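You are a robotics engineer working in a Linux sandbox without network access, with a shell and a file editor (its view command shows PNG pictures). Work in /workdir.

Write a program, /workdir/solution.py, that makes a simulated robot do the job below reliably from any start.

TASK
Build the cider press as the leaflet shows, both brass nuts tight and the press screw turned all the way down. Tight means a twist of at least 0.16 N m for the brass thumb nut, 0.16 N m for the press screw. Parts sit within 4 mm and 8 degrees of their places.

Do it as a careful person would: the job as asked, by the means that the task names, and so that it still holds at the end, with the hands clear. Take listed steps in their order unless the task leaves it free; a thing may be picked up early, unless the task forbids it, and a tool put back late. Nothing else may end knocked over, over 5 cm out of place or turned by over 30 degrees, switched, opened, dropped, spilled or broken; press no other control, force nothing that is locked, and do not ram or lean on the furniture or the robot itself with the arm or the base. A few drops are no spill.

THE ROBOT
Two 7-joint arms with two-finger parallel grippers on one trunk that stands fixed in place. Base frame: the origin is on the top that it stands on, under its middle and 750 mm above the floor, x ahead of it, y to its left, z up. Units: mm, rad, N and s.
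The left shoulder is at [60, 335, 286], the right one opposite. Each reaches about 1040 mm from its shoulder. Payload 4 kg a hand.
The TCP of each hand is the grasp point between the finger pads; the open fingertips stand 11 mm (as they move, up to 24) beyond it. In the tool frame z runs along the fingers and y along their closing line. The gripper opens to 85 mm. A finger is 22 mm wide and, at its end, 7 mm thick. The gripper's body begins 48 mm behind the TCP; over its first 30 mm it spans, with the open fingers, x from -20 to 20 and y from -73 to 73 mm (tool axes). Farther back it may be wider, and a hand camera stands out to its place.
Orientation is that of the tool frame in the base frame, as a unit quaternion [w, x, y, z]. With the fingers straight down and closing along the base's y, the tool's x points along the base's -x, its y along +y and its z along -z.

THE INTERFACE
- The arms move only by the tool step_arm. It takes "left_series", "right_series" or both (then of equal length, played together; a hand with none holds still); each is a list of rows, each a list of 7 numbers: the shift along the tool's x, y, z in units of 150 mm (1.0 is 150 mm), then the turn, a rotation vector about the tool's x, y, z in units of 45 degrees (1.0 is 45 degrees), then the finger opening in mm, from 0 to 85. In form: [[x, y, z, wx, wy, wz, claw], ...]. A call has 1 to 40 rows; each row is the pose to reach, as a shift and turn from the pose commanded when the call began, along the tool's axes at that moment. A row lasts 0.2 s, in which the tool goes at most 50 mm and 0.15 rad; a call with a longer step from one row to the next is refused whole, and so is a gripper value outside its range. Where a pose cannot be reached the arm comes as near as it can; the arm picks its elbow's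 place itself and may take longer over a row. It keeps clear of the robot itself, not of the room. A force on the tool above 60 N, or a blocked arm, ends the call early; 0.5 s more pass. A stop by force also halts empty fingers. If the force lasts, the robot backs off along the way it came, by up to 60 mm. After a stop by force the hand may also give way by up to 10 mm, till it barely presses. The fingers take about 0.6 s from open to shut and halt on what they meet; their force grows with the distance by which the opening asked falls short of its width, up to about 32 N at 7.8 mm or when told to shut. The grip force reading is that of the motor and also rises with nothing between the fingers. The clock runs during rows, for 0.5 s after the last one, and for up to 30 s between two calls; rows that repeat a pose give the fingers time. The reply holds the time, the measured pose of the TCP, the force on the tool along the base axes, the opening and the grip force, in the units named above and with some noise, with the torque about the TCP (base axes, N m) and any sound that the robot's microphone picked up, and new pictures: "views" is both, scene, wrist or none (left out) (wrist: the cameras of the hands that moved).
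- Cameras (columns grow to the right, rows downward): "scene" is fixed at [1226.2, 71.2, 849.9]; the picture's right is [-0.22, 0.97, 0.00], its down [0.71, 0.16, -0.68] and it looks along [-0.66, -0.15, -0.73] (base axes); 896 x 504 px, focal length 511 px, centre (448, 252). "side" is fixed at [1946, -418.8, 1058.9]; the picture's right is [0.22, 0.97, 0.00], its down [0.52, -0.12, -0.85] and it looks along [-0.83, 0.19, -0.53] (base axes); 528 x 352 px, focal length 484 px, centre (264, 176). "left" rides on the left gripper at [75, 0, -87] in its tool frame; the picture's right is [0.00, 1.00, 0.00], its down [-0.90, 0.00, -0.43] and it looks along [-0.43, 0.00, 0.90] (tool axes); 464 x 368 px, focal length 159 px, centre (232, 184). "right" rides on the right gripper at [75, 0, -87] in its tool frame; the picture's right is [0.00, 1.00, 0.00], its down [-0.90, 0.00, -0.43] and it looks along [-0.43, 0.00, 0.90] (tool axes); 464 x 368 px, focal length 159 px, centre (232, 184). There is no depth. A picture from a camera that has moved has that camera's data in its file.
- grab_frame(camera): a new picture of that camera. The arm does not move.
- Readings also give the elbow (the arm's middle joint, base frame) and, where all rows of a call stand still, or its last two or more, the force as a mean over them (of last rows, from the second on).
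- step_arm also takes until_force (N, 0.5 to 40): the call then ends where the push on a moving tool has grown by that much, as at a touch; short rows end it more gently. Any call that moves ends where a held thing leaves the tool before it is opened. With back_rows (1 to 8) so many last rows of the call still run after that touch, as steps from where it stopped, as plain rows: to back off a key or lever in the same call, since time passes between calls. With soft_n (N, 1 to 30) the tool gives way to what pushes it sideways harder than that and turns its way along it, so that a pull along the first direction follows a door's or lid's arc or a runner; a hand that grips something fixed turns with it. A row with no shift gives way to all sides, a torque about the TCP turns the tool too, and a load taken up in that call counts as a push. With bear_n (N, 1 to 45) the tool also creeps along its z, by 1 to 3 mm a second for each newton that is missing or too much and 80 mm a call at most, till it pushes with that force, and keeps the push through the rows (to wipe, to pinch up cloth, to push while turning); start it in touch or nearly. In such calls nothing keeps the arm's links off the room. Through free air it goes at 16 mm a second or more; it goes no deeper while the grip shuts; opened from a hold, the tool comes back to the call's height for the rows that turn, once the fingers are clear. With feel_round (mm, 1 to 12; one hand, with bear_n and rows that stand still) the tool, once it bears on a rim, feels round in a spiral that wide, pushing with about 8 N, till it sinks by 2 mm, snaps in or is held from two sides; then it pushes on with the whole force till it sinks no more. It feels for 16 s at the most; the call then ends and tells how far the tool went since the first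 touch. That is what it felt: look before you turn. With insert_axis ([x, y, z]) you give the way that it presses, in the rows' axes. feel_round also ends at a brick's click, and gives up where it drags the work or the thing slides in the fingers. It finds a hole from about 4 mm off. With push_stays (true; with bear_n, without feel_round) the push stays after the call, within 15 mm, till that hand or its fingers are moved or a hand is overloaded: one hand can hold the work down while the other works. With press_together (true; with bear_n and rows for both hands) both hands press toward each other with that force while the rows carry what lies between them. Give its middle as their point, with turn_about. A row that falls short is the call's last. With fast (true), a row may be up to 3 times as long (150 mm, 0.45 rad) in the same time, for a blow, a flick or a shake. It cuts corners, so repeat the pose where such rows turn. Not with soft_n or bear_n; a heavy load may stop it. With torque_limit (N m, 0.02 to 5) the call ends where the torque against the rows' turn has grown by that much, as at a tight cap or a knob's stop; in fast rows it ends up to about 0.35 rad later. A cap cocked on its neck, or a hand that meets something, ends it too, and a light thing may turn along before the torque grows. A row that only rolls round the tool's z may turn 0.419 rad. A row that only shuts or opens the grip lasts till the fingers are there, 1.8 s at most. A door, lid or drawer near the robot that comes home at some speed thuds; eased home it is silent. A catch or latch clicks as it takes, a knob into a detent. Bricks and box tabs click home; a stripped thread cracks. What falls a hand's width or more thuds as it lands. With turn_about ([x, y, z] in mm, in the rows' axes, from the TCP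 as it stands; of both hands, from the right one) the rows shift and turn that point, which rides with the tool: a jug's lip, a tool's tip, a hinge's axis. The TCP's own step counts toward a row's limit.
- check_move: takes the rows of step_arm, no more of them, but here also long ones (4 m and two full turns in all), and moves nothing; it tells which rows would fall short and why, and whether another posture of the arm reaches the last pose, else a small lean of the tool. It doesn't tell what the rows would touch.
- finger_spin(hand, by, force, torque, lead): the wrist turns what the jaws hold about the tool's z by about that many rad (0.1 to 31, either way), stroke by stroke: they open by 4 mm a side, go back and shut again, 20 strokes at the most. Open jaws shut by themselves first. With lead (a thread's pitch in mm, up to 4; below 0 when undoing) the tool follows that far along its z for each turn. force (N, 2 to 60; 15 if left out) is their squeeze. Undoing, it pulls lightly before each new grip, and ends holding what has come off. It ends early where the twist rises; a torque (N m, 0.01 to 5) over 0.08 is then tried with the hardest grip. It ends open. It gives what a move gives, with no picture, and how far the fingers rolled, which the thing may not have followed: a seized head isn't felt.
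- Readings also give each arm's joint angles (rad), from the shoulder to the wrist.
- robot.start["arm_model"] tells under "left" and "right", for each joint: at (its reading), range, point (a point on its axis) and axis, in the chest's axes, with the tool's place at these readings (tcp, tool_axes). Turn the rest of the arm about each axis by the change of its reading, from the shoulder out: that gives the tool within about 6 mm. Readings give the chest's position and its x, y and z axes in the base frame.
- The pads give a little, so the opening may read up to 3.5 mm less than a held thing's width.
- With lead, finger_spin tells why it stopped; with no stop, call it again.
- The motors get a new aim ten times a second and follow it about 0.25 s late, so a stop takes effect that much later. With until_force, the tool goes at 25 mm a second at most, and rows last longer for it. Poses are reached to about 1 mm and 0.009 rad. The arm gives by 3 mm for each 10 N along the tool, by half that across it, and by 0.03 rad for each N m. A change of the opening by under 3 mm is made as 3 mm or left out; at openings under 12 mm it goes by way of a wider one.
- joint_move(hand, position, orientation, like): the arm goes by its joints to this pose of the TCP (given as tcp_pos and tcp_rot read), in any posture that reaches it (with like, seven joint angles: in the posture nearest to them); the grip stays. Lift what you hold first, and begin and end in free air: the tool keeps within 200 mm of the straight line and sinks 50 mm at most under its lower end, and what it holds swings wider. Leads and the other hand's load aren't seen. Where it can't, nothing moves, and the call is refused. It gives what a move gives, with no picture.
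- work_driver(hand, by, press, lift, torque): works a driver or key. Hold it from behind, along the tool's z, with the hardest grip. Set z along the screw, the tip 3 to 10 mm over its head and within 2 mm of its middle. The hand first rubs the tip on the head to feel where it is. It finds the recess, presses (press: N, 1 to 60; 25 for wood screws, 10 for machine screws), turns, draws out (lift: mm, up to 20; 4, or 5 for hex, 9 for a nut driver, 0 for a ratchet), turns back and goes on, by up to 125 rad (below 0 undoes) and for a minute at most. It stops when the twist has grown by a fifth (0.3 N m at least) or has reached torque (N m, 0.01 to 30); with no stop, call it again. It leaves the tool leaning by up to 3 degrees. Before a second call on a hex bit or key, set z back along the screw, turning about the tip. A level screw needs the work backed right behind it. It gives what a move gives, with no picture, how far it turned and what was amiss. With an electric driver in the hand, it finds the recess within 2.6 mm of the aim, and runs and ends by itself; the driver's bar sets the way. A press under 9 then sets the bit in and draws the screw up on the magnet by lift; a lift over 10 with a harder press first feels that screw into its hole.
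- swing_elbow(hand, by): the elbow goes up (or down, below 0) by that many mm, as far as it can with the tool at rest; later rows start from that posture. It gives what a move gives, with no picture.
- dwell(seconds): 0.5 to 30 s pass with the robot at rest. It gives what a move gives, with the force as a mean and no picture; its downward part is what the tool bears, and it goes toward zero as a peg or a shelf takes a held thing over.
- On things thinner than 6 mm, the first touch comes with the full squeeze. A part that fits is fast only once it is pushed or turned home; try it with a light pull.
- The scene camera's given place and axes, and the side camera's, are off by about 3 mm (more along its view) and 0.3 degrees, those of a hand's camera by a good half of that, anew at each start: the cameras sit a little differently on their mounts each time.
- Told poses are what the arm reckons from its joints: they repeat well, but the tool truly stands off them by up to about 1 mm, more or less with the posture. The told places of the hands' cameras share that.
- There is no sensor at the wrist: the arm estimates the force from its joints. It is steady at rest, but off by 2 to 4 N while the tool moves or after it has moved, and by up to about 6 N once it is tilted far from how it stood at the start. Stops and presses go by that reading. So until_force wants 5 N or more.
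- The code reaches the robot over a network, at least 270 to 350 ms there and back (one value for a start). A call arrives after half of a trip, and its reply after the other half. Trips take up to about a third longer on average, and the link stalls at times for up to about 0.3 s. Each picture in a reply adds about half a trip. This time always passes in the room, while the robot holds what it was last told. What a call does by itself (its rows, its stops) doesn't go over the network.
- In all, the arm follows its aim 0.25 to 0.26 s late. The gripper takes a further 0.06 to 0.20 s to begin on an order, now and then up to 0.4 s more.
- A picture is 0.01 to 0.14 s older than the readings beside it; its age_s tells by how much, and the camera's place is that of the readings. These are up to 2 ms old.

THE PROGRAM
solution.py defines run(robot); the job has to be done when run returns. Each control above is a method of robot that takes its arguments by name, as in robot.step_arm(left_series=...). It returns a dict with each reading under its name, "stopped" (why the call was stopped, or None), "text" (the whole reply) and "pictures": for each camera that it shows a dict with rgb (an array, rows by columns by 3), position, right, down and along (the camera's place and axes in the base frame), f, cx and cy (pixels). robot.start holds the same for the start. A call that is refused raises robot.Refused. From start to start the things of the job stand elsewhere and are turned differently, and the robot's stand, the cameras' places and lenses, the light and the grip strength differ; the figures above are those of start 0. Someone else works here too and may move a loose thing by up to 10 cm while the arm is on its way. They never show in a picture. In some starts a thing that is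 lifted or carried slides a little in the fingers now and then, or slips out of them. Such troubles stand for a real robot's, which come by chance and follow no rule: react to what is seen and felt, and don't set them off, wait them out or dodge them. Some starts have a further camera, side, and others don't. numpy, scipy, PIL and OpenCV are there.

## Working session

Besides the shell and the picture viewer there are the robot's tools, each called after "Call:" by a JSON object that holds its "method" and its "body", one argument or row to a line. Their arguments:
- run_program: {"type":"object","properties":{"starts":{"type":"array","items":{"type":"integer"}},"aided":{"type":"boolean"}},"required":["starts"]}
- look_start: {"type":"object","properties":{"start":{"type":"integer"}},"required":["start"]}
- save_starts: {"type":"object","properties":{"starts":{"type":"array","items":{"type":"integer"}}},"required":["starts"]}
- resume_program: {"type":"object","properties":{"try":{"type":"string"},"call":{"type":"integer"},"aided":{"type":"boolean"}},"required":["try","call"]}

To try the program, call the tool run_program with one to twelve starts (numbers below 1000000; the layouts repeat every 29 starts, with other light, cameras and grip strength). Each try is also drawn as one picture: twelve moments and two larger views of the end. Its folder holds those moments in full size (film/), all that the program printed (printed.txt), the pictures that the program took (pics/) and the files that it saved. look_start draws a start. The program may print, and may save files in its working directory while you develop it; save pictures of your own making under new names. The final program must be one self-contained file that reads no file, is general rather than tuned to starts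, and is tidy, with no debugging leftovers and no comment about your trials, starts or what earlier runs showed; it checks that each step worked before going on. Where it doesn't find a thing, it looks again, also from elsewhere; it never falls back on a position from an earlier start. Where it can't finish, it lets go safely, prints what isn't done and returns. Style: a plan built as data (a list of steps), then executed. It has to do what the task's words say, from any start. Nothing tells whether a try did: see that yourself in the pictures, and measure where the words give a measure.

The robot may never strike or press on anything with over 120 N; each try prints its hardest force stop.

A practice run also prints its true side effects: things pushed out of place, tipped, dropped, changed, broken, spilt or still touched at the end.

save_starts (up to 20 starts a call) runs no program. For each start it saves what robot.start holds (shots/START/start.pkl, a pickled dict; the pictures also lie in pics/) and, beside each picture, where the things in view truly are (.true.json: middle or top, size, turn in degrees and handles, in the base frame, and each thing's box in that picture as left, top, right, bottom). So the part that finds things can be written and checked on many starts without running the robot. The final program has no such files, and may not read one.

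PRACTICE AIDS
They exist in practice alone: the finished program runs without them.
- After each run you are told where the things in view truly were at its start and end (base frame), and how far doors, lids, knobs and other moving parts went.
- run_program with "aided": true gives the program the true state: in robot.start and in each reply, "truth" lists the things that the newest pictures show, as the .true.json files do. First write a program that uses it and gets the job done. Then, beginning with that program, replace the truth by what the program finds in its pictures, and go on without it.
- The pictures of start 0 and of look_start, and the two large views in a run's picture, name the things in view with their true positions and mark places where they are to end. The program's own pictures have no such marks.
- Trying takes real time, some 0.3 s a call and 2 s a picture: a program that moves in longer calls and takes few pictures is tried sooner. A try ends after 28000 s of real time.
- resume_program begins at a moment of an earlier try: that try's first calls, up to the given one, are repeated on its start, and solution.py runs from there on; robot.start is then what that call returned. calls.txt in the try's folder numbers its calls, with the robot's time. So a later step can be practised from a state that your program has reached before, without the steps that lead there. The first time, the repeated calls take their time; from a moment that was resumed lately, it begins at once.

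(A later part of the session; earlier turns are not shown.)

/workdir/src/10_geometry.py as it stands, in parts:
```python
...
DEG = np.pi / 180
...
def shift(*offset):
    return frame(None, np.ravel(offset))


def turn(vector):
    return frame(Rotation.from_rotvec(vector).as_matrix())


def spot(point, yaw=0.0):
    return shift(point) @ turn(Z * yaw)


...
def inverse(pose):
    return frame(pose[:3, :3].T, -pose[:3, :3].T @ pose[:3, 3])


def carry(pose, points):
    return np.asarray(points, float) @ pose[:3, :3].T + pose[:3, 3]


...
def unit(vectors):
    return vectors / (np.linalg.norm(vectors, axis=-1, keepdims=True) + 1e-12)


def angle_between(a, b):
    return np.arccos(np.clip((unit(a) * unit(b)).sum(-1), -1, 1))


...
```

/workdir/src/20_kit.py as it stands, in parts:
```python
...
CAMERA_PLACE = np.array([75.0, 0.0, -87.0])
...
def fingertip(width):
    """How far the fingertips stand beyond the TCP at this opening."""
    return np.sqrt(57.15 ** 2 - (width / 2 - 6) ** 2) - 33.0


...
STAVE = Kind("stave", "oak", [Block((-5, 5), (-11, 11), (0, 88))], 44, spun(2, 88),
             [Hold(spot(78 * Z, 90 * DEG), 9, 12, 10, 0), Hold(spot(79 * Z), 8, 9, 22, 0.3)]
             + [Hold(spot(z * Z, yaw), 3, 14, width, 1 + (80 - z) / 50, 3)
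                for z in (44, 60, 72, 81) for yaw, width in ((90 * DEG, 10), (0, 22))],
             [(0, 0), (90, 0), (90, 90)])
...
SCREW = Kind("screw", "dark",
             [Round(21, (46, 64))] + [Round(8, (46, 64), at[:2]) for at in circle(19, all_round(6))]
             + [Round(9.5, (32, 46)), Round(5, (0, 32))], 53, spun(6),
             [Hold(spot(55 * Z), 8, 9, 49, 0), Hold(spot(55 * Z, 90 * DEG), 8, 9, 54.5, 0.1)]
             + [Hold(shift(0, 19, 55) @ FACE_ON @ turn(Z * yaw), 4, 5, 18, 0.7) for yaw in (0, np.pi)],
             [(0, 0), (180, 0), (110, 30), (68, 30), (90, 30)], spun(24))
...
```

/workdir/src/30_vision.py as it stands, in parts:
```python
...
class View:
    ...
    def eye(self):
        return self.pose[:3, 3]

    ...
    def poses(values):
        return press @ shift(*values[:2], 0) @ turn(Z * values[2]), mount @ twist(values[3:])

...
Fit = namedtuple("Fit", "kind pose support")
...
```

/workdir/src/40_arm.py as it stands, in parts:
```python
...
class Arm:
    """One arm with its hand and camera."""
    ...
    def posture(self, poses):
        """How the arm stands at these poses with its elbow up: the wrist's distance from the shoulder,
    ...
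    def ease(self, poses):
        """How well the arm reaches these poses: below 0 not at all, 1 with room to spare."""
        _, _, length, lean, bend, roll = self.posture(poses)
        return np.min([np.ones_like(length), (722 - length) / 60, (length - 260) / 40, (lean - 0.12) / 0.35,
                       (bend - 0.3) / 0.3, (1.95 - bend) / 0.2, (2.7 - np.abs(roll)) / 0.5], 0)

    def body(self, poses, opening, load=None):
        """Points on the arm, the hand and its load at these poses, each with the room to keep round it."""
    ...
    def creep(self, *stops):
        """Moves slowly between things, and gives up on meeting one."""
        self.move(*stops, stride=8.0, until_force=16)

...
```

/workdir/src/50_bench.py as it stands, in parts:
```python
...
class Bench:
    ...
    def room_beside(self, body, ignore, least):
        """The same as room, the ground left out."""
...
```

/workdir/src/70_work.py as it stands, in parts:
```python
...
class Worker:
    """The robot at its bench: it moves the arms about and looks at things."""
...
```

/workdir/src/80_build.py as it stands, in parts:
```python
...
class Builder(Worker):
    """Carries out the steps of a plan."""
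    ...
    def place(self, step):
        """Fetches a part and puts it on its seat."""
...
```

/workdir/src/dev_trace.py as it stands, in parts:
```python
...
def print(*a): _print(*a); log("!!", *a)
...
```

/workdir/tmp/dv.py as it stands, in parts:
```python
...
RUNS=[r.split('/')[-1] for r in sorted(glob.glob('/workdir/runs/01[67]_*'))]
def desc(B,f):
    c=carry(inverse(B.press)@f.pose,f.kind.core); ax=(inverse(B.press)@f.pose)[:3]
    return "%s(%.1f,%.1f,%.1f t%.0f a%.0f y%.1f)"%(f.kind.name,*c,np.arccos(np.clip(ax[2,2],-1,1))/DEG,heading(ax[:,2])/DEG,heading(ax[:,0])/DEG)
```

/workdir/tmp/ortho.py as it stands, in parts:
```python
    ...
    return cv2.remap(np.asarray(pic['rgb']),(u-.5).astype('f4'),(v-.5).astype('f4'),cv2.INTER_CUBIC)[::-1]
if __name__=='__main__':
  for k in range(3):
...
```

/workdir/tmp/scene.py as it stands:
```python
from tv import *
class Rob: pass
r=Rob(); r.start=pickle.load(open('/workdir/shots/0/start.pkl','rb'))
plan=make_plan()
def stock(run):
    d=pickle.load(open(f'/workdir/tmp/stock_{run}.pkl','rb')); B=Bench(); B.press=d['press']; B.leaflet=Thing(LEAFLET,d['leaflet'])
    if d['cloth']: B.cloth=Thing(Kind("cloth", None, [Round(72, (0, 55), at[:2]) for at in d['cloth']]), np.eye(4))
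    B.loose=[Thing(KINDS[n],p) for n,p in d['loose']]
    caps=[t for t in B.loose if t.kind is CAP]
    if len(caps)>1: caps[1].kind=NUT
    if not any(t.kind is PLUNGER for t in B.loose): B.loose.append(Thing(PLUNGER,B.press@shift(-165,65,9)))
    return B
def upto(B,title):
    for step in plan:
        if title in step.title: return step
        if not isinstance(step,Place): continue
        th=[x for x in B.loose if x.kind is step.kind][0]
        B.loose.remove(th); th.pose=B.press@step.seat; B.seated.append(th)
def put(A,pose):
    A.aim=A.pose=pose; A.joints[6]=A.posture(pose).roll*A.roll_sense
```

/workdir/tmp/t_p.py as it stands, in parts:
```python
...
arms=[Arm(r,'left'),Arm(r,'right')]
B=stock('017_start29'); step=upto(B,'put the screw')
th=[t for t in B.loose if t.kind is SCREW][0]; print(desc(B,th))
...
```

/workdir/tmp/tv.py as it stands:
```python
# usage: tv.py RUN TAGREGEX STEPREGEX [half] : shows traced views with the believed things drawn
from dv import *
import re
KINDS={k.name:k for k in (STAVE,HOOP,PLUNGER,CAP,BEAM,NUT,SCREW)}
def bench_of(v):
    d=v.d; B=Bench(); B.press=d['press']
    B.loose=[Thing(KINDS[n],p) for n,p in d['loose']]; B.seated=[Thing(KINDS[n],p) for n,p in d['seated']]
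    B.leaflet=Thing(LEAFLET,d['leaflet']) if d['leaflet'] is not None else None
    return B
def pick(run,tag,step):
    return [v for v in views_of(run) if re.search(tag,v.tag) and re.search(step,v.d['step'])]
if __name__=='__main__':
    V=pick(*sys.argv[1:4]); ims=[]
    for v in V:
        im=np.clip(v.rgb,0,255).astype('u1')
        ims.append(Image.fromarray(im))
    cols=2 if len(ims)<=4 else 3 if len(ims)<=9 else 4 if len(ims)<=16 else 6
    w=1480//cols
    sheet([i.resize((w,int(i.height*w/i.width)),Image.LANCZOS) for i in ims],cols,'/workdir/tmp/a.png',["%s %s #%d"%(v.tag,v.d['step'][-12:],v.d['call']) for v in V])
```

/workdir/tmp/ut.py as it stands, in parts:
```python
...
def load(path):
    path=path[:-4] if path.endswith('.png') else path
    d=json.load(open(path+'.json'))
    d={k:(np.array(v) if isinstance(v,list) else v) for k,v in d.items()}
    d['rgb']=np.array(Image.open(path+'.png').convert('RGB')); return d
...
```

```bash
cd /workdir; cat src/60_find.py
```

```text
# ---------------------------------------------------------------- finding

MAP_STEP, RELIEF_STEP = 3.5, 1.25
LEANS = [np.eye(4)[None]] + [np.array([turn(circle(lean * DEG, azimuth))
                                       for lean in (-58, -42, -28, -17, -8, 0, 8, 17, 28, 42, 58)])
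                             for azimuth in all_round(8)[:4]]
FREE_PLAY = (3, 3, 2, 0.1, 0.1, 0.1)
LEVEL_PLAY = (3, 3, 1e-3, 1e-5, 1e-5, 0.1)
RACK_PLAY = (0.08, 0.5, 1e-3, 1e-5, 1e-5, 1e-3)
FAINT, FAIR, CLEAR, SURE = 0.22, 0.3, 0.35, 0.55
NEAR, WIDE = 18.0, 120.0
# The kinds that are searched for together, and the support from afar that spares them a closer look.
LOOK_ALIKES = {(HOOP,): CLEAR, (BEAM,): CLEAR, (PLUNGER,): CLEAR, (SCREW,): CLEAR, (NUT, CAP): SURE, (STAVE,): SURE}


def colour_map(views, colour, points, screens=()):
    """How much each point has this colour, as a mean over the views that see it; near views count more."""
    flat = points.reshape(-1, 3)
    total, weight = np.zeros(len(flat)), np.full(len(flat), 0.1)
    for view in views:
        seen = np.flatnonzero(view.sees(flat, screens))
        sharpness = np.square(view.focal / np.linalg.norm(flat[seen] - view.eye, axis=1))
        total[seen] += sharpness * view.sample(colour, view.project(flat[seen]))
        weight[seen] += sharpness
    return (total / weight).reshape(points.shape[:-1]).astype(np.float32)


def footprint_match(values, points, band):
    """For each cell of the map, how much more the footprint of these points has the colour than its surround."""
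    cells = np.round(points[:, :2] / MAP_STEP).astype(int)
    half = np.abs(cells).max() + band + 2
    inside = np.zeros((2 * half + 1,) * 2, bool)
    inside[tuple((cells + half).T)] = True
    inside = ndimage.binary_closing(inside, np.ones((3, 3)))
    around = ndimage.binary_dilation(inside, iterations=band + 1) & ~ndimage.binary_dilation(inside)
    return cv2.filter2D(values, -1, inside / inside.sum() - around / around.sum())


def find_press(views):
    """The rough pose of the press, by the shape of its red tray; None if it is not seen."""
    grid = plane_grid(np.arange(60, 1000, MAP_STEP), np.arange(-520, 560, MAP_STEP))
    red = colour_map(views, "red", grid + 28 * Z)
    tray = skin_of(TRAY, 3)
    tray = tray[np.hypot(tray[:, 0], tray[:, 1]) > 48]
    best_match, best_pose = 0.4, None
    for yaw in all_round(120):
        match = footprint_match(red, carry(turn(Z * yaw), tray), 4)
        if match.max() > best_match:
            best_match, best_pose = match.max(), shift(grid.reshape(-1, 3)[match.argmax()]) @ turn(Z * yaw)
    return best_pose


def bench_grid(bench):
    return carry(bench.press, plane_grid(np.arange(-500, 580, MAP_STEP), np.arange(-250, 340, MAP_STEP)))


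def peaks_of(match, count, least):
    """The cells of the highest separate peaks of the map."""
    cells = np.argwhere((match == ndimage.maximum_filter(match, 9)) & (match > least))
    return [tuple(cell) for cell in cells[np.argsort(-match[tuple(cells.T)])[:count]]]


def find_leaflet(views, bench):
    """The leaflet behind the board, first by the pale strip along its foot; None if it is not seen."""
    grid = carry(bench.press, plane_grid(np.arange(-450, 450, MAP_STEP), np.arange(145, 380, MAP_STEP)))
    pale = colour_map(views, "pale", grid + 5 * Z, bench.screens())
    strip = LEAFLET.skin[LEAFLET.skin[:, 2] < 15]
    yaws = np.arange(-40, 41, 1.5) * DEG
    matches = np.array([footprint_match(pale, carry(turn(Z * yaw) @ LEAFLET_LEAN, strip), 3) for yaw in yaws])
    views = [view.coarser(carry(bench.press, 200 * Y), 4.0) for view in views]
    for k, row, column in peaks_of(matches, 8, 0.02):
        foot = shift(grid[row, column]) @ frame(bench.press[:3, :3]) @ turn(Z * yaws[k])
        fit = best_of(refine(LEAFLET, foot @ shift(along, -4, 0) @ LEAFLET_LEAN, views, (20, 8, 1, 0.02, 0.002, 0.05),
                             pivot=foot) for along in (-40, -20, 0, 20, 40))
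        if fit.support > 0.58:
            return Thing(LEAFLET, fit.pose)
    return None


def find_cloth(views, bench):
    """The largest patch of warm colour off the board, if it is larger than any part; else None."""
    grid = bench_grid(bench)
    warm = colour_map(views, "warm", grid + 25 * Z, bench.screens(bench.cloth)) > 0.4
    patches, _ = ndimage.label(ndimage.binary_opening(warm & (bench.above_ground(grid + 40 * Z) > 39), iterations=2))
    cloth = patches == np.argmax(np.bincount(patches.ravel(), minlength=2)[1:]) + 1
    if cloth.sum() * MAP_STEP ** 2 < 13000:
        return None
    return Thing(Kind("cloth", None, [Round(22, (0, 55), at[:2]) for at in grid[::8, ::8][cloth[::8, ::8]]]), np.eye(4))


def likely_places(kind, views, bench, count):
    """The places where the pictures have most the colour and footprint of this kind, each with how well it matches."""
    grid = bench_grid(bench)
    maps, best = {}, np.zeros(grid.shape[:2])
    for attitude in kind.attitudes:
        bulk = carry(attitude, kind.skin)
        bulk[:, 2] -= bulk[:, 2].min()
        height = min((17, 35, 58), key=lambda level: abs(5 - carry(attitude, kind.skin)[:, 2].min() - level))
        if height not in maps:
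            maps[height] = colour_map(views, kind.colour, grid + height * Z, bench.screens())
        best = np.maximum(best, footprint_match(maps[height], bulk[np.abs(bulk[:, 2] + BOARD_TOP - height) < 25], 3))
    if bench.leaflet:
        across, behind, _ = np.moveaxis(carry(inverse(bench.leaflet.pose), grid), -1, 0)
        best[(behind > 0) & (np.abs(across) < 260)] = 0
    if bench.cloth and kind.colour in ("warm", "oak"):
        best[distance_to(bench.cloth.kind.solids, grid) < 25] = 0
    return [(grid[cell], best[cell]) for cell in peaks_of(best, count, 0.12)]


def best_views(views, point, screens, count):
    """The sharpest views that have a free sight of what is round the point."""
    around = point + np.r_[np.eye(3), -np.eye(3)[:2]] * 12
    merits = [np.mean(view.sees(around, screens)) ** 2 / np.linalg.norm(view.eye - point) for view in views]
    return [views[k] for k in np.argsort(merits)[:-count - 1:-1] if merits[k] > 0]


def resting_poses(kind, place, spread, bench, ignore):
    """The poses in which a part could rest with its core within spread of the place: in each of its attitudes,
    and leaning from these as far as what lies under it lets it sink."""
    stride, middle = 2 + (spread > 40), shift(*place[:2], 0) @ frame(bench.press[:3, :3])
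    count = int(spread / RELIEF_STEP / stride)
    margin = int(np.linalg.norm(kind.pith - kind.core, axis=1).max() / RELIEF_STEP) + 1
    ticks = np.arange(-count, count + 1) * stride * RELIEF_STEP
    relief = bench.relief(middle, RELIEF_STEP, count * stride + margin, ignore)
    under = np.lib.stride_tricks.sliding_window_view(relief, (2 * count * stride + 1,) * 2)[..., ::stride, ::stride]
    found = []
    for attitude, leans in itertools.product(kind.attitudes, LEANS):
        points = carry_each(leans @ attitude, kind.pith).astype(np.float32)
        across, along = np.moveaxis(np.round(points[..., :2] / RELIEF_STEP).astype(int) + margin, -1, 0)
        heights = (under[across, along] - points[..., 2, None, None]).max(1) + PITH_DEPTH
        lean = heights.argmin(0)
        i, j = np.nonzero((len(leans) == 1) | ~np.isin(lean, (0, len(leans) // 2, len(leans) - 1)))
        poses = leans[lean[i, j]] @ attitude
        poses[:, :3, 3] += np.c_[ticks[i], ticks[j], heights.min(0)[i, j]]
        found.append((middle @ poses).astype(np.float32))
    return np.concatenate(found)


def best_poses(kind, poses, views, count):
    """Those of the poses that the views bear out best, each well apart from the better ones."""
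    for stride, most in ((6, len(poses) // 20 + 300), (1, 2000)):
        poses = poses[np.argsort(-likeness(kind, poses, views, stride))[:most]]
    marks = carry_each(poses, kind.bounds.middle + np.diag(kind.bounds.half))
    while count and len(poses):
        yield shift(poses[0, :3, 3]) @ turn(untwist(poses[0])[3:])
        same = carry_each(poses[0] @ kind.twins, kind.bounds.middle + np.diag(kind.bounds.half))
        apart = np.linalg.norm(marks[:, None] - same, axis=-1).max(-1).min(-1) > 3 + kind.size / 10
        poses, marks, count = poses[apart], marks[apart], count - 1


def levelled(fit, bench):
    """The fit's pose set flat on the ground under it, if it is nearly so and there is room for that; else None."""
    kind, core = fit.kind, carry(fit.pose, fit.kind.core)
    axes = fit.pose[:3, :3].T[0 if kind is STAVE else 2:]
    up = max(np.r_[axes, -axes], key=lambda axis: axis[2])
    level = swing(up, Z) @ frame(fit.pose[:3, :3]) @ shift(-kind.core)
    ground = BOARD_TOP * (core[2] - bench.above_ground(core) > BOARD_TOP - 0.01)
    level = shift(*core[:2], ground - carry(level, kind.skin)[:, 2].min()) @ level
    near = angle_between(up, Z) < 12 * DEG and abs(carry(level, kind.core)[2] - core[2]) < 4
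    return level if near and bench.above_ground(carry(level, kind.skin)).min() > -1 else None


def refit(kind, pose, views, bench, ignore):
    """The fit of a part that has not changed its height or tilt."""
    racked = bench.rack_place(kind, pose)
    if racked is None:
        return refine(kind, pose, views, LEVEL_PLAY, bench.screens(ignore))
    return refine(kind, racked, views, RACK_PLAY, bench.screens(ignore))


def is_still_there(thing, views, bench):
    """Whether the views bear out a known thing. Among the rack's many edges, a stave is told by its colour."""
    if bench.rack_place(thing.kind, thing.pose) is None:
        close = best_views(views, thing.top, bench.screens(thing), 4)
        return refit(thing.kind, thing.pose, close, bench, thing).support > FAINT
    line = carry(thing.pose, np.arange(45, 85, 4)[:, None] * Z)
    sides = [view for view in views if view.sees(line).all() and angle_between(view.eye - line[-1], Z) > 15 * DEG]
    return not sides or np.mean([view.sample("warm", view.project(line)) for view in sides]) > 0.45


def colour_share(fit, views, screens):
    """How much of what the views should show of the part has its colour."""
    kind, values = fit.kind, [np.zeros(1)]
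    for view in views:
        eye = carry(inverse(fit.pose), view.eye)
        points = carry(fit.pose, kind.skin[~hidden_by(kind.solids, kind.skin, eye, -0.2)])
        values.append(view.sample(kind.colour, view.project(points))[view.sees(points, screens)])
    return np.concatenate(values).mean()


def credit(fit, views, screens):
    """How far a fit is to be believed. A stave's straight edges match much else, so its ends have to show too."""
    if fit.kind is STAVE:
        return ramp(likeness(STAVE, fit.pose[None], views)[0], 0.1, 0.36)
    return ramp(colour_share(fit, views, screens), 0, 0.3)


def locate(kind, place, views, bench, known=None, spread=NEAR):
    """The best fit of a part whose core lies about over this place, in any way that it can lie there.
    Known is the thing that it is taken to be, if any."""
    screens = bench.screens(known)
    top = np.r_[place[:2], max(place[2], BOARD_TOP + kind.bounds.high[2])]
    views = best_views(views, top, screens, 4) if len(views) > 4 else views
    rough_views = [view.coarser(place, 1.8) for view in views]
    trials = list(best_poses(kind, resting_poses(kind, place, spread, bench, known), rough_views, int(5 + spread / 5)))
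    fits = [Fit(kind, trials[0], 0.0)]
    for pose in trials + ([known.pose] if known and known.kind is kind else []):
        pose = refine(kind, pose, rough_views, FREE_PLAY, screens, reaches=(4, 3)).pose
        fit = refine(kind, pose, views, FREE_PLAY, screens)
        level = levelled(fit, bench)
        if level is not None:
            fit = refit(kind, level, views, bench, known)
        skin = carry(fit.pose, kind.skin)
        sunk = max(-bench.above_ground(skin).min(), 0)
        if sunk < 3 and bench.room(np.insert(skin, 3, 0, 1), known) > -5.5:
            fits.append(Fit(kind, shift(0, 0, sunk) @ fit.pose, fit.support * credit(fit, views, screens)))
    return best_of(fits)
```

```bash
cd /workdir/tmp; cp -r ../src ../src_v2; cat > dry.py <<'E'
# dry run of planning and routes with an ideal arm and perfect sight
from scene import *
import types
class Refused(Exception): pass
r.Refused=Refused
STAT=[]
class DV:
    def __init__(s,pose): s.eye=carry(pose,CAMERA_PLACE)
def j5(arm,poses):
    p=arm.posture(poses); out=p.wrist-arm.shoulder; n=unit(np.cross(Z,out)); d=np.cross(n,unit(p.wrist-p.elbow)); t=poses[...,:3,2]
    return np.arctan2((t*n).sum(-1),(t*d).sum(-1))
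def play(self,poses,views="none",**o):
    P=np.array([self.aim]+list(poses)); p=self.posture(P)
    e=self.ease(P); b=CUR['b']
    roll=np.unwrap(p.roll); a5=np.unwrap(j5(self,P))
    room=b.bench.room(self.body(P,self.opening,self.load)) if CUR.get('travel') else 99
    STAT.append(dict(step=CUR.get('title'),side=self.side,travel=CUR.get('travel'),ease=e.min(),ends=min(e[0],e[-1]),bend=p.bend.min(),j5=np.abs(a5).max(),j7=np.abs(roll).max(),lean=p.lean.min(),length=p.length.max(),room=room,rows=len(P),
        rate=max(np.abs(np.diff(roll)).max(),np.abs(np.diff(a5)).max())))
    put(self,P[-1]); self.width=self.load.width if self.load else CUR.get('w') if self.opening==0 and CUR.get('w') else self.opening
    self.elbow=self.posture(self.pose).elbow
    return False
Arm.play=play; Arm.look=lambda self,press: DV(self.pose); Arm.is_tangled=lambda s: False; Arm.lift_elbow=lambda s: None
CUR={}
_travel=Worker.travel
def travel(self,goal):
    CUR['travel']=True; t=time.time()
    try: _travel(self,goal)
    finally: CUR['travel']=False; CUR['t']=CUR.get('t',0)+time.time()-t
Worker.travel=travel
G=globals()
import dv,tv,scene
def setall(n,f):
    for m in (dv,tv,scene): setattr(m,n,f)
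    G[n]=f
setall('locate',lambda kind,place,views,bench,known=None,**k: Fit(kind,known.pose,0.6 if kind is known.kind else 0.1))
setall('refit',lambda kind,pose,*a: Fit(kind,pose,0.6))
Builder.see_load=lambda s,v: None; Builder.see_guide=lambda s,k,v: np.eye(4); Builder.is_seated=lambda s,t: True
def work_in(s,goal,low): s.arm.creep(goal@inverse(s.arm.load.pose)); return True
Builder.work_in=work_in
_th=Builder.take_hold
def take_hold(s,thing,tr):
    CUR['w']=tr.width; CUR.setdefault('plans',[]).append((desc(s.bench,thing),tr.arm.side[0],tr.width,carry(tr.grasp,(0,0,fingertip(tr.width))).round(1).tolist(),round(angle_between((thing.pose@tr.grasp)[:3,2],-Z)/DEG),round(angle_between((tr.goal@tr.grasp)[:3,2],-Z)/DEG),round(float(tr.arm.ease(thing.pose@tr.grasp)),2)))
    try: _th(s,thing,tr)
    finally: CUR['w']=None
Builder.take_hold=take_hold
def builder(B):
    b=CUR['b']=Builder(r,plan); b.bench=B
    for a in b.arms: put(a,a.home); a.opening=a.width=24.
    return b
def bad(s): return s['ease']<min(s['ends'],0)-0.15 or s['room']<0.5 or s['j5']>2.3 or s['j7']>2.95 or s['bend']<0.25
def show(s): print('     BAD',{k:(round(float(v),2) if isinstance(v,(float,np.floating)) else v) for k,v in s.items()})
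def do(b,step,verbose=True):
    CUR['title']=step.title; CUR['plans']=[]; n=len(STAT); t=time.time(); ok=True
    try: b.place(step)
    except Trouble as e: print('   TROUBLE',step.title,e); ok=False
    B=[s for s in STAT[n:] if bad(s)]
    if verbose or B or not ok: print('  ',CUR['plans'],'%.0fs'%(time.time()-t))
    for s in B: show(s)
    return ok,len(B),len(CUR['plans'])
def random_screw(B,rng):
    th=[t for t in B.loose if t.kind is SCREW][0]
    while True:
        x,y=rng.uniform(-260,150),rng.uniform(-200,200)
        z=34 if -150<y<128 else 25
        pose=B.press@spot((x,y,z),rng.uniform(0,7))@turn(Y*90*DEG)@turn(Z*30*DEG)@shift(-SCREW.core)
        if B.room(np.insert(carry(pose,SCREW.skin),3,0,1),th)>-0.8 and B.room_beside(np.insert(carry(pose,SCREW.skin),3,0,1),th,9)>2: th.pose=pose; return
if __name__=='__main__':
    if sys.argv[1]=='all':
        for run in RUNS[int(sys.argv[2]):int(sys.argv[3])]:
            b=builder(stock(run)); print(run)
            for step in plan:
                if isinstance(step,Place): do(b,step,step.kind is not STAVE)
    if sys.argv[1]=='screw':
        res=[]
        for seed in range(int(sys.argv[2]),int(sys.argv[3])):
            rng=np.random.default_rng(seed); B=stock(RUNS[seed%len(RUNS)]); step=upto(B,'put the screw')
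            if seed>=len(RUNS): random_screw(B,rng)
            b=builder(B); print(seed,end=''); res.append(do(b,step))
        res=np.array(res); print('ok',res[:,0].mean(),'bad',(res[:,1]>0).mean(),'moves',res[:,2].mean())
    print('travel cpu',CUR.get('t'))
E
timeout 550 python dry.py screw 0 30 2>&1 | cut -c1-260
```

```text
0   [('screw(-59.7,-148.8,33.4 t92 a118 y-149.5)', 'l', np.float64(49.0), [0.5, -0.9, 47.7], 58, 40, 1.0)] 4s
1   [('screw(-181.9,-22.0,34.1 t91 a83 y173.8)', 'l', np.float64(54.5), [3.9, -2.2, 48.6], 44, 47, 1.0)] 8s
     BAD {'step': 'put the screw into the beam', 'side': 'left', 'travel': True, 'ease': -0.61, 'ends': 1.0, 'bend': 0.12, 'j5': 2.97, 'j7': 3.01, 'lean': 0.3, 'length': 616.14, 'room': 9.15, 'rows': 39, 'rate': 2.01}
     BAD {'step': 'put the screw into the beam', 'side': 'left', 'travel': False, 'ease': 1.0, 'ends': 1.0, 'bend': 0.62, 'j5': 2.99, 'j7': 0.05, 'lean': 0.68, 'length': 340.19, 'room': 99, 'rows': 8, 'rate': 0.0}
     BAD {'step': 'put the screw into the beam', 'side': 'left', 'travel': False, 'ease': 1.0, 'ends': 1.0, 'bend': 0.64, 'j5': 2.99, 'j7': 0.04, 'lean': 0.8, 'length': 340.19, 'room': 99, 'rows': 2, 'rate': 0.0}
     BAD {'step': 'put the screw into the beam', 'side': 'left', 'travel': False, 'ease': 0.69, 'ends': 0.69, 'bend': 0.51, 'j5': 2.99, 'j7': 0.08, 'lean': 0.66, 'length': 340.89, 'room': 99, 'rows': 7, 'rate': 0.01}
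     BAD {'step': 'put the screw into the beam', 'side': 'left', 'travel': True, 'ease': -0.66, 'ends': 0.69, 'bend': 0.1, 'j5': 2.95, 'j7': 3.03, 'lean': 0.33, 'length': 611.28, 'room': 10.37, 'rows': 26, 'rate': 1.88}
2   [('screw(-64.3,181.7,25.6 t68 a157 y-147.9)', 'l', np.float64(49.0), [2.0, -3.5, 55.5], 30, 60, 1.0)] 4s
3   [('screw(-147.4,-33.3,32.9 t91 a-1 y90.4)', 'l', np.float64(18.0), [-12.1, 7.0, 55.0], 1, 0, 1.0), ('screw(240.0,15.0,33.4 t90 a121 y-149.0)', 'l', np.float64(54.5), [6.5, -3.7, 48.6], 43, 47, 0.74)] 15s
     BAD {'step': 'put the screw into the beam', 'side': 'left', 'travel': True, 'ease': -0.88, 'ends': 0.71, 'bend': 0.04, 'j5': 3.14, 'j7': 6.28, 'lean': 0.15, 'length': 630.76, 'room': 20.0, 'rows': 35, 'rate': 3.14}
     BAD {'step': 'put the screw into the beam', 'side': 'left', 'travel': False, 'ease': 0.71, 'ends': 0.71, 'bend': 0.51, 'j5': 3.14, 'j7': 0.0, 'lean': 0.71, 'length': 379.46, 'room': 99, 'rows': 8, 'rate': 0.0}
     BAD {'step': 'put the screw into the beam', 'side': 'left', 'travel': False, 'ease': 0.74, 'ends': 0.74, 'bend': 0.52, 'j5': 3.14, 'j7': 0.0, 'lean': 0.82, 'length': 379.46, 'room': 99, 'rows': 2, 'rate': 0.0}
     BAD {'step': 'put the screw into the beam', 'side': 'left', 'travel': False, 'ease': 0.34, 'ends': 0.34, 'bend': 0.4, 'j5': 3.14, 'j7': 0.0, 'lean': 0.7, 'length': 379.93, 'room': 99, 'rows': 7, 'rate': 0.0}
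     BAD {'step': 'put the screw into the beam', 'side': 'left', 'travel': True, 'ease': -0.88, 'ends': 0.34, 'bend': 0.11, 'j5': 3.14, 'j7': 3.14, 'lean': 0.45, 'length': 591.7, 'room': 10.37, 'rows': 45, 'rate': 3.14}
4   [('screw(-172.4,-98.7,33.9 t89 a83 y171.8)', 'r', np.float64(54.5), [8.2, -4.8, 50.1], 29, 60, 1.0)] 5s
5   [('screw(-154.2,-32.6,32.8 t91 a15 y106.1)', 'l', np.float64(18.0), [-13.3, 2.7, 55.0], 11, 10, 1.0), ('screw(240.0,15.0,33.4 t90 a128 y-142.1)', 'l', np.float64(54.5), [6.5, -3.7, 48.6], 43, 47, 0.83)] 12s
     BAD {'step': 'put the screw into the beam', 'side': 'left', 'travel': True, 'ease': -0.88, 'ends': 0.8, 'bend': 0.05, 'j5': 3.14, 'j7': 3.14, 'lean': 0.13, 'length': 659.36, 'room': 20.0, 'rows': 33, 'rate': 3.14}
     BAD {'step': 'put the screw into the beam', 'side': 'left', 'travel': False, 'ease': 0.8, 'ends': 0.8, 'bend': 0.54, 'j5': 3.14, 'j7': 0.0, 'lean': 0.7, 'length': 369.01, 'room': 99, 'rows': 8, 'rate': 0.0}
     BAD {'step': 'put the screw into the beam', 'side': 'left', 'travel': False, 'ease': 0.83, 'ends': 0.83, 'bend': 0.55, 'j5': 3.14, 'j7': 0.0, 'lean': 0.81, 'length': 369.01, 'room': 99, 'rows': 2, 'rate': 0.0}
     BAD {'step': 'put the screw into the beam', 'side': 'left', 'travel': False, 'ease': 0.42, 'ends': 0.42, 'bend': 0.43, 'j5': 3.14, 'j7': 0.0, 'lean': 0.69, 'length': 369.49, 'room': 99, 'rows': 7, 'rate': 0.0}
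     BAD {'step': 'put the screw into the beam', 'side': 'left', 'travel': True, 'ease': -0.88, 'ends': 0.42, 'bend': 0.04, 'j5': 3.14, 'j7': 3.23, 'lean': 0.23, 'length': 482.13, 'room': 10.37, 'rows': 27, 'rate': 3.14}
6   [('screw(42.8,124.5,34.4 t89 a-7 y82.2)', 'l', np.float64(49.0), [2.2, -3.9, 48.6], 50, 47, 1.0)] 2s
7   [('screw(-200.5,-98.3,33.4 t89 a142 y-129.6)', 'l', np.float64(18.0), [-12.1, 7.0, 55.0], 1, 0, 1.0), ('screw(240.0,15.0,33.4 t90 a121 y-149.0)', 'l', np.float64(54.5), [6.5, -3.7, 48.6], 43, 47, 0.73)] 9s
     BAD {'step': 'put the screw into the beam', 'side': 'left', 'travel': True, 'ease': -0.88, 'ends': 0.7, 'bend': 0.04, 'j5': 3.14, 'j7': 3.14, 'lean': 0.16, 'length': 676.13, 'room': 20.0, 'rows': 39, 'rate': 3.14}
     BAD {'step': 'put the screw into the beam', 'side': 'left', 'travel': False, 'ease': 0.7, 'ends': 0.7, 'bend': 0.51, 'j5': 3.14, 'j7': 0.0, 'lean': 0.71, 'length': 379.94, 'room': 99, 'rows': 8, 'rate': 0.0}
     BAD {'step': 'put the screw into the beam', 'side': 'left', 'travel': False, 'ease': 0.73, 'ends': 0.73, 'bend': 0.52, 'j5': 3.14, 'j7': 0.0, 'lean': 0.82, 'length': 379.94, 'room': 99, 'rows': 2, 'rate': 0.0}
     BAD {'step': 'put the screw into the beam', 'side': 'left', 'travel': False, 'ease': 0.34, 'ends': 0.34, 'bend': 0.4, 'j5': 3.14, 'j7': 0.0, 'lean': 0.7, 'length': 380.41, 'room': 99, 'rows': 7, 'rate': 0.0}
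     BAD {'step': 'put the screw into the beam', 'side': 'left', 'travel': True, 'ease': -0.88, 'ends': 0.34, 'bend': 0.04, 'j5': 3.14, 'j7': 3.14, 'lean': 0.37, 'length': 653.48, 'room': 10.37, 'rows': 25, 'rate': 3.14}
8   [('screw(-99.4,-141.5,33.6 t92 a75 y169.1)', 'l', np.float64(54.5), [5.6, -3.3, 57.0], 2, 0, 1.0), ('screw(240.0,15.0,33.4 t90 a121 y-148.9)', 'l', np.float64(54.5), [6.5, -3.7, 48.6], 43, 47, 0.72)] 11s
     BAD {'step': 'put the screw into the beam', 'side': 'left', 'travel': True, 'ease': -0.88, 'ends': 0.69, 'bend': 0.14, 'j5': 3.14, 'j7': 3.14, 'lean': 0.55, 'length': 542.45, 'room': 12.09, 'rows': 23, 'rate': 3.14}
     BAD {'step': 'put the screw into the beam', 'side': 'left', 'travel': False, 'ease': 0.69, 'ends': 0.69, 'bend': 0.51, 'j5': 3.14, 'j7': 0.0, 'lean': 0.71, 'length': 381.46, 'room': 99, 'rows': 8, 'rate': 0.0}
     BAD {'step': 'put the screw into the beam', 'side': 'left', 'travel': False, 'ease': 0.72, 'ends': 0.72, 'bend': 0.52, 'j5': 3.14, 'j7': 0.0, 'lean': 0.82, 'length': 381.46, 'room': 99, 'rows': 2, 'rate': 0.0}
     BAD {'step': 'put the screw into the beam', 'side': 'left', 'travel': False, 'ease': 0.32, 'ends': 0.32, 'bend': 0.4, 'j5': 3.14, 'j7': 0.0, 'lean': 0.7, 'length': 381.93, 'room': 99, 'rows': 7, 'rate': 0.0}
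     BAD {'step': 'put the screw into the beam', 'side': 'left', 'travel': True, 'ease': -0.88, 'ends': 0.32, 'bend': 0.11, 'j5': 3.14, 'j7': 3.14, 'lean': 0.46, 'length': 593.31, 'room': 10.37, 'rows': 45, 'rate': 3.14}
9   [('screw(-164.6,-70.2,62.0 t0 a-37 y60.2)', 'l', np.float64(49.0), [0.0, 0.0, 46.0], 0, 0, 1.0)] 4s
10   [('screw(-183.6,-41.3,34.7 t90 a-75 y15.4)', 'r', np.float64(54.5), [4.8, -2.8, 54.9], 36, 54, 1.0)] 4s
11   [('screw(-248.2,-140.8,34.0 t90 a12 y102.3)', 'r', np.float64(49.0), [5.5, -0.0, 49.5], 46, 54, 1.0)] 4s
12   [('screw(-157.2,178.7,25.0 t90 a76 y165.9)', 'r', np.float64(18.0), [-12.1, 7.0, 55.0], 0, 60, 0.95), ('screw(270.0,40.0,33.4 t90 a125 y34.9)', 'l', np.float64(54.5), [6.5, 3.7, 48.6], 43, 47, 0.77)] 11s
     BAD {'step': 'put the screw into the beam', 'side': 'right', 'travel': True, 'ease': 0.75, 'ends': 0.75, 'bend': 0.71, 'j5': 1.65, 'j7': 2.33, 'lean': 0.39, 'length': 665.29, 'room': -2.47, 'rows': 26, 'rate': 0.37}
     BAD {'step': 'put the screw into the beam', 'side': 'left', 'travel': True, 'ease': -0.88, 'ends': 0.74, 'bend': 0.04, 'j5': 3.14, 'j7': 6.28, 'lean': 0.48, 'length': 606.26, 'room': 5.74, 'rows': 30, 'rate': 3.14}
     BAD {'step': 'put the screw into the beam', 'side': 'left', 'travel': False, 'ease': 0.74, 'ends': 0.74, 'bend': 0.52, 'j5': 3.14, 'j7': 0.0, 'lean': 0.71, 'length': 376.03, 'room': 99, 'rows': 8, 'rate': 0.0}
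     BAD {'step': 'put the screw into the beam', 'side': 'left', 'travel': False, 'ease': 0.77, 'ends': 0.77, 'bend': 0.53, 'j5': 3.14, 'j7': 0.0, 'lean': 0.82, 'length': 376.03, 'room': 99, 'rows': 2, 'rate': 0.0}
     BAD {'step': 'put the screw into the beam', 'side': 'left', 'travel': False, 'ease': 0.37, 'ends': 0.37, 'bend': 0.41, 'j5': 3.14, 'j7': 0.0, 'lean': 0.7, 'length': 376.51, 'room': 99, 'rows': 7, 'rate': 0.0}
     BAD {'step': 'put the screw into the beam', 'side': 'left', 'travel': True, 'ease': -0.88, 'ends': 0.37, 'bend': 0.04, 'j5': 3.14, 'j7': 3.14, 'lean': 0.36, 'length': 653.78, 'room': 10.37, 'rows': 25, 'rate': 3.14}
13   [('screw(-8.3,-198.9,25.0 t90 a5 y95.1)', 'r', np.float64(18.0), [-12.1, 7.0, 55.0], 0, 60, 1.0), ('screw(270.0,40.0,33.4 t90 a125 y34.8)', 'l', np.float64(54.5), [3.1, 1.8, 47.7], 50, 40, 1.0)] 10s
     BAD {'step': 'put the screw into the beam', 'side': 'right', 'travel': True, 'ease': 0.75, 'ends': 0.75, 'bend': 0.71, 'j5': 1.65, 'j7': 2.32, 'lean': 0.39, 'length': 665.83, 'room': -2.47, 'rows': 26, 'rate': 0.37}
     BAD {'step': 'put the screw into the beam', 'side': 'left', 'travel': True, 'ease': -0.88, 'ends': 1.0, 'bend': 0.06, 'j5': 3.14, 'j7': 6.28, 'lean': 0.12, 'length': 699.5, 'room': 20.0, 'rows': 40, 'rate': 3.14}
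     BAD {'step': 'put the screw into the beam', 'side': 'left', 'travel': False, 'ease': 1.0, 'ends': 1.0, 'bend': 0.79, 'j5': 3.14, 'j7': 0.0, 'lean': 0.78, 'length': 351.53, 'room': 99, 'rows': 8, 'rate': 0.0}
     BAD {'step': 'put the screw into the beam', 'side': 'left', 'travel': False, 'ease': 1.0, 'ends': 1.0, 'bend': 0.79, 'j5': 3.14, 'j7': 0.0, 'lean': 0.88, 'length': 351.53, 'room': 99, 'rows': 2, 'rate': 0.0}
     BAD {'step': 'put the screw into the beam', 'side': 'left', 'travel': False, 'ease': 1.0, 'ends': 1.0, 'bend': 0.67, 'j5': 3.14, 'j7': 0.0, 'lean': 0.75, 'length': 351.53, 'room': 99, 'rows': 7, 'rate': 0.0}
     BAD {'step': 'put the screw into the beam', 'side': 'left', 'travel': True, 'ease': -0.88, 'ends': 1.0, 'bend': 0.05, 'j5': 3.14, 'j7': 3.14, 'lean': 0.19, 'length': 665.83, 'room': 10.37, 'rows': 50, 'rate': 3.14}
14   [('screw(138.2,-80.5,34.0 t90 a-174 y-84.4)', 'l', np.float64(54.5), [5.6, -3.3, 50.1], 30, 60, 1.0)] 6s
     BAD {'step': 'put the screw into the beam', 'side': 'left', 'travel': True, 'ease': 1.0, 'ends': 1.0, 'bend': 1.02, 'j5': 0.58, 'j7': 1.9, 'lean': 0.75, 'length': 659.81, 'room': -0.77, 'rows': 21, 'rate': 0.18}
15   [('screw(24.0,126.3,34.0 t90 a138 y-131.9)', 'r', np.float64(54.5), [0.9, -0.5, 50.1], 30, 60, 1.0)] 4s
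16   [('screw(143.8,65.3,34.0 t90 a66 y155.6)', 'l', np.float64(54.5), [5.7, -3.3, 47.7], 50, 40, 1.0)] 4s
17   [('screw(86.5,-135.6,34.0 t90 a-136 y-46.3)', 'r', np.float64(54.5), [5.7, -3.3, 47.7], 50, 40, 1.0)] 4s
18   [('screw(112.0,155.4,25.0 t90 a20 y110.3)', 'l', np.float64(18.0), [-12.1, 7.0, 55.0], 0, 0, 1.0), ('screw(240.0,15.0,33.4 t90 a121 y-149.0)', 'l', np.float64(54.5), [6.5, -3.7, 48.6], 43, 47, 0.73)] 7s
     BAD {'step': 'put the screw into the beam', 'side': 'left', 'travel': True, 'ease': -0.88, 'ends': 0.7, 'bend': 0.04, 'j5': 3.14, 'j7': 3.14, 'lean': 0.16, 'length': 631.14, 'room': 20.0, 'rows': 35, 'rate': 3.14}
     BAD {'step': 'put the screw into the beam', 'side': 'left', 'travel': False, 'ease': 0.7, 'ends': 0.7, 'bend': 0.51, 'j5': 3.14, 'j7': 0.0, 'lean': 0.71, 'length': 379.94, 'room': 99, 'rows': 8, 'rate': 0.0}
     BAD {'step': 'put the screw into the beam', 'side': 'left', 'travel': False, 'ease': 0.73, 'ends': 0.73, 'bend': 0.52, 'j5': 3.14, 'j7': 0.0, 'lean': 0.82, 'length': 379.94, 'room': 99, 'rows': 2, 'rate': 0.0}
     BAD {'step': 'put the screw into the beam', 'side': 'left', 'travel': False, 'ease': 0.34, 'ends': 0.34, 'bend': 0.4, 'j5': 3.14, 'j7': 0.0, 'lean': 0.7, 'length': 380.41, 'room': 99, 'rows': 7, 'rate': 0.0}
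     BAD {'step': 'put the screw into the beam', 'side': 'left', 'travel': True, 'ease': -0.88, 'ends': 0.34, 'bend': 0.04, 'j5': 3.14, 'j7': 3.14, 'lean': 0.37, 'length': 653.48, 'room': 10.37, 'rows': 25, 'rate': 3.14}
19   [('screw(-87.6,170.3,25.0 t90 a110 y-160.2)', 'r', np.float64(18.0), [-12.1, 7.0, 55.0], 0, 60, 1.0), ('screw(270.0,40.0,33.4 t90 a125 y34.9)', 'r', np.float64(54.5), [6.5, 3.7, 48.6], 43, 47, 0.21)] 8s
     BAD {'step': 'put the screw into the beam', 'side': 'right', 'travel': True, 'ease': 0.75, 'ends': 0.75, 'bend': 0.71, 'j5': 1.65, 'j7': 2.32, 'lean': 0.39, 'length': 665.93, 'room': -2.47, 'rows': 26, 'rate': 0.37}
20   [('screw(-219.4,194.5,25.0 t90 a-82 y8.4)', 'l', np.float64(54.5), [7.4, -4.3, 49.5], 36, 54, 1.0)] 2s
21   [('screw(147.0,-116.2,34.0 t90 a-18 y72.5)', 'l', np.float64(54.5), [13.0, -7.5, 57.0], 0, 0, 0.59), ('screw(240.0,15.0,33.4 t90 a121 y-148.9)', 'l', np.float64(54.5), [6.5, -3.7, 48.6], 43, 47, 0.73)] 9s
     BAD {'step': 'put the screw into the beam', 'side': 'left', 'travel': True, 'ease': 1.0, 'ends': 1.0, 'bend': 1.04, 'j5': 0.0, 'j7': 1.88, 'lean': 0.82, 'length': 633.17, 'room': -0.42, 'rows': 18, 'rate': 0.14}
     BAD {'step': 'put the screw into the beam', 'side': 'left', 'travel': True, 'ease': -0.88, 'ends': 0.7, 'bend': 0.04, 'j5': 3.14, 'j7': 6.28, 'lean': 0.16, 'length': 631.53, 'room': 20.0, 'rows': 35, 'rate': 3.14}
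     BAD {'step': 'put the screw into the beam', 'side': 'left', 'travel': False, 'ease': 0.7, 'ends': 0.7, 'bend': 0.51, 'j5': 3.14, 'j7': 0.0, 'lean': 0.71, 'length': 380.4, 'room': 99, 'rows': 8, 'rate': 0.0}
     BAD {'step': 'put the screw into the beam', 'side': 'left', 'travel': False, 'ease': 0.73, 'ends': 0.73, 'bend': 0.52, 'j5': 3.14, 'j7': 0.0, 'lean': 0.82, 'length': 380.4, 'room': 99, 'rows': 2, 'rate': 0.0}
     BAD {'step': 'put the screw into the beam', 'side': 'left', 'travel': False, 'ease': 0.33, 'ends': 0.33, 'bend': 0.4, 'j5': 3.14, 'j7': 0.0, 'lean': 0.7, 'length': 380.87, 'room': 99, 'rows': 7, 'rate': 0.0}
     BAD {'step': 'put the screw into the beam', 'side': 'left', 'travel': True, 'ease': -0.88, 'ends': 0.33, 'bend': 0.11, 'j5': 3.14, 'j7': 3.14, 'lean': 0.46, 'length': 592.48, 'room': 10.37, 'rows': 45, 'rate': 3.14}
22   [('screw(-109.8,-120.3,34.0 t90 a36 y125.5)', 'l', np.float64(18.0), [-12.1, 7.0, 55.0], 0, 0, 1.0), ('screw(240.0,15.0,33.4 t90 a121 y-148.8)', 'l', np.float64(54.5), [6.5, -3.7, 48.6], 43, 47, 0.72)] 12s
     BAD {'step': 'put the screw into the beam', 'side': 'left', 'travel': True, 'ease': -0.88, 'ends': 0.69, 'bend': 0.08, 'j5': 3.14, 'j7': 3.14, 'lean': 0.61, 'length': 584.86, 'room': 3.98, 'rows': 26, 'rate': 3.14}
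     BAD {'step': 'put the screw into the beam', 'side': 'left', 'travel': False, 'ease': 0.69, 'ends': 0.69, 'bend': 0.51, 'j5': 3.14, 'j7': 0.0, 'lean': 0.71, 'length': 381.06, 'room': 99, 'rows': 8, 'rate': 0.0}
     BAD {'step': 'put the screw into the beam', 'side': 'left', 'travel': False, 'ease': 0.72, 'ends': 0.72, 'bend': 0.52, 'j5': 3.14, 'j7': 0.0, 'lean': 0.82, 'length': 381.06, 'room': 99, 'rows': 2, 'rate': 0.0}
     BAD {'step': 'put the screw into the beam', 'side': 'left', 'travel': False, 'ease': 0.33, 'ends': 0.33, 'bend': 0.4, 'j5': 3.14, 'j7': 0.0, 'lean': 0.7, 'length': 381.53, 'room': 99, 'rows': 7, 'rate': 0.0}
     BAD {'step': 'put the screw into the beam', 'side': 'left', 'travel': True, 'ease': -0.88, 'ends': 0.33, 'bend': 0.11, 'j5': 3.14, 'j7': 3.14, 'lean': 0.46, 'length': 592.88, 'room': 10.37, 'rows': 45, 'rate': 3.14}
23   [('screw(-177.3,-112.8,34.0 t90 a-73 y17.4)', 'r', np.float64(54.5), [5.7, -3.3, 47.7], 50, 40, 1.0)] 4s
24   [('screw(126.6,-187.6,25.0 t90 a-38 y52.0)', 'l', np.float64(18.0), [0.0, 14.0, 55.0], 60, 0, 0.9), ('screw(240.0,15.0,33.4 t90 a121 y-148.9)', 'l', np.float64(54.5), [-0.0, -7.5, 48.6], 43, 47, 0.73)] 9s
     BAD {'step': 'put the screw into the beam', 'side': 'left', 'travel': True, 'ease': -0.88, 'ends': 0.7, 'bend': 0.08, 'j5': 3.14, 'j7': 3.14, 'lean': 0.61, 'length': 584.47, 'room': 20.0, 'rows': 38, 'rate': 3.14}
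     BAD {'step': 'put the screw into the beam', 'side': 'left', 'travel': False, 'ease': 0.7, 'ends': 0.7, 'bend': 0.51, 'j5': 3.14, 'j7': 0.0, 'lean': 0.71, 'length': 380.65, 'room': 99, 'rows': 8, 'rate': 0.0}
     BAD {'step': 'put the screw into the beam', 'side': 'left', 'travel': False, 'ease': 0.73, 'ends': 0.73, 'bend': 0.52, 'j5': 3.14, 'j7': 0.0, 'lean': 0.82, 'length': 380.65, 'room': 99, 'rows': 2, 'rate': 0.0}
     BAD {'step': 'put the screw into the beam', 'side': 'left', 'travel': False, 'ease': 0.33, 'ends': 0.33, 'bend': 0.4, 'j5': 3.14, 'j7': 0.0, 'lean': 0.7, 'length': 381.12, 'room': 99, 'rows': 7, 'rate': 0.0}
     BAD {'step': 'put the screw into the beam', 'side': 'left', 'travel': True, 'ease': -0.88, 'ends': 0.33, 'bend': 0.11, 'j5': 3.14, 'j7': 3.14, 'lean': 0.46, 'length': 592.64, 'room': 10.37, 'rows': 45, 'rate': 3.14}
25   [('screw(-194.1,-199.9,25.0 t90 a87 y176.9)', 'r', np.float64(54.5), [8.2, -4.8, 50.1], 30, 60, 0.8)] 2s
26   [('screw(-58.4,-106.2,34.0 t90 a27 y117.1)', 'l', np.float64(18.0), [-13.2, 9.0, 55.0], 10, 10, 1.0), ('screw(240.0,15.0,33.4 t90 a128 y-142.2)', 'l', np.float64(54.5), [6.5, -3.7, 48.6], 43, 47, 0.85)] 12s
     BAD {'step': 'put the screw into the beam', 'side': 'left', 'travel': True, 'ease': -0.88, 'ends': 0.81, 'bend': 0.05, 'j5': 3.14, 'j7': 3.14, 'lean': 0.59, 'length': 571.58, 'room': 20.0, 'rows': 42, 'rate': 3.14}
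     BAD {'step': 'put the screw into the beam', 'side': 'left', 'travel': False, 'ease': 0.81, 'ends': 0.81, 'bend': 0.54, 'j5': 3.14, 'j7': 0.0, 'lean': 0.7, 'length': 367.22, 'room': 99, 'rows': 8, 'rate': 0.0}
     BAD {'step': 'put the screw into the beam', 'side': 'left', 'travel': False, 'ease': 0.85, 'ends': 0.85, 'bend': 0.55, 'j5': 3.14, 'j7': 0.0, 'lean': 0.81, 'length': 367.22, 'room': 99, 'rows': 2, 'rate': 0.0}
     BAD {'step': 'put the screw into the beam', 'side': 'left', 'travel': False, 'ease': 0.44, 'ends': 0.44, 'bend': 0.43, 'j5': 3.14, 'j7': 0.0, 'lean': 0.69, 'length': 367.71, 'room': 99, 'rows': 7, 'rate': 0.0}
     BAD {'step': 'put the screw into the beam', 'side': 'left', 'travel': True, 'ease': -0.88, 'ends': 0.44, 'bend': 0.05, 'j5': 3.14, 'j7': 3.14, 'lean': 0.22, 'length': 480.5, 'room': 10.37, 'rows': 42, 'rate': 3.14}
27   [('screw(107.0,-188.3,25.0 t90 a138 y-131.7)', 'l', np.float64(54.5), [5.6, -3.3, 50.1], 30, 60, 0.58)] 3s
28   [('screw(89.3,154.0,25.0 t90 a-53 y37.1)', 'l', np.float64(54.5), [3.9, -2.2, 48.6], 43, 47, 1.0)] 3s
29   [('screw(-151.3,-148.3,34.0 t90 a8 y98.3)', 'r', np.float64(54.5), [6.5, -3.7, 48.6], 43, 47, 1.0)] 2s
ok 1.0 bad 0.4666666666666667 moves 1.4
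travel cpu 164.78480410575867
```

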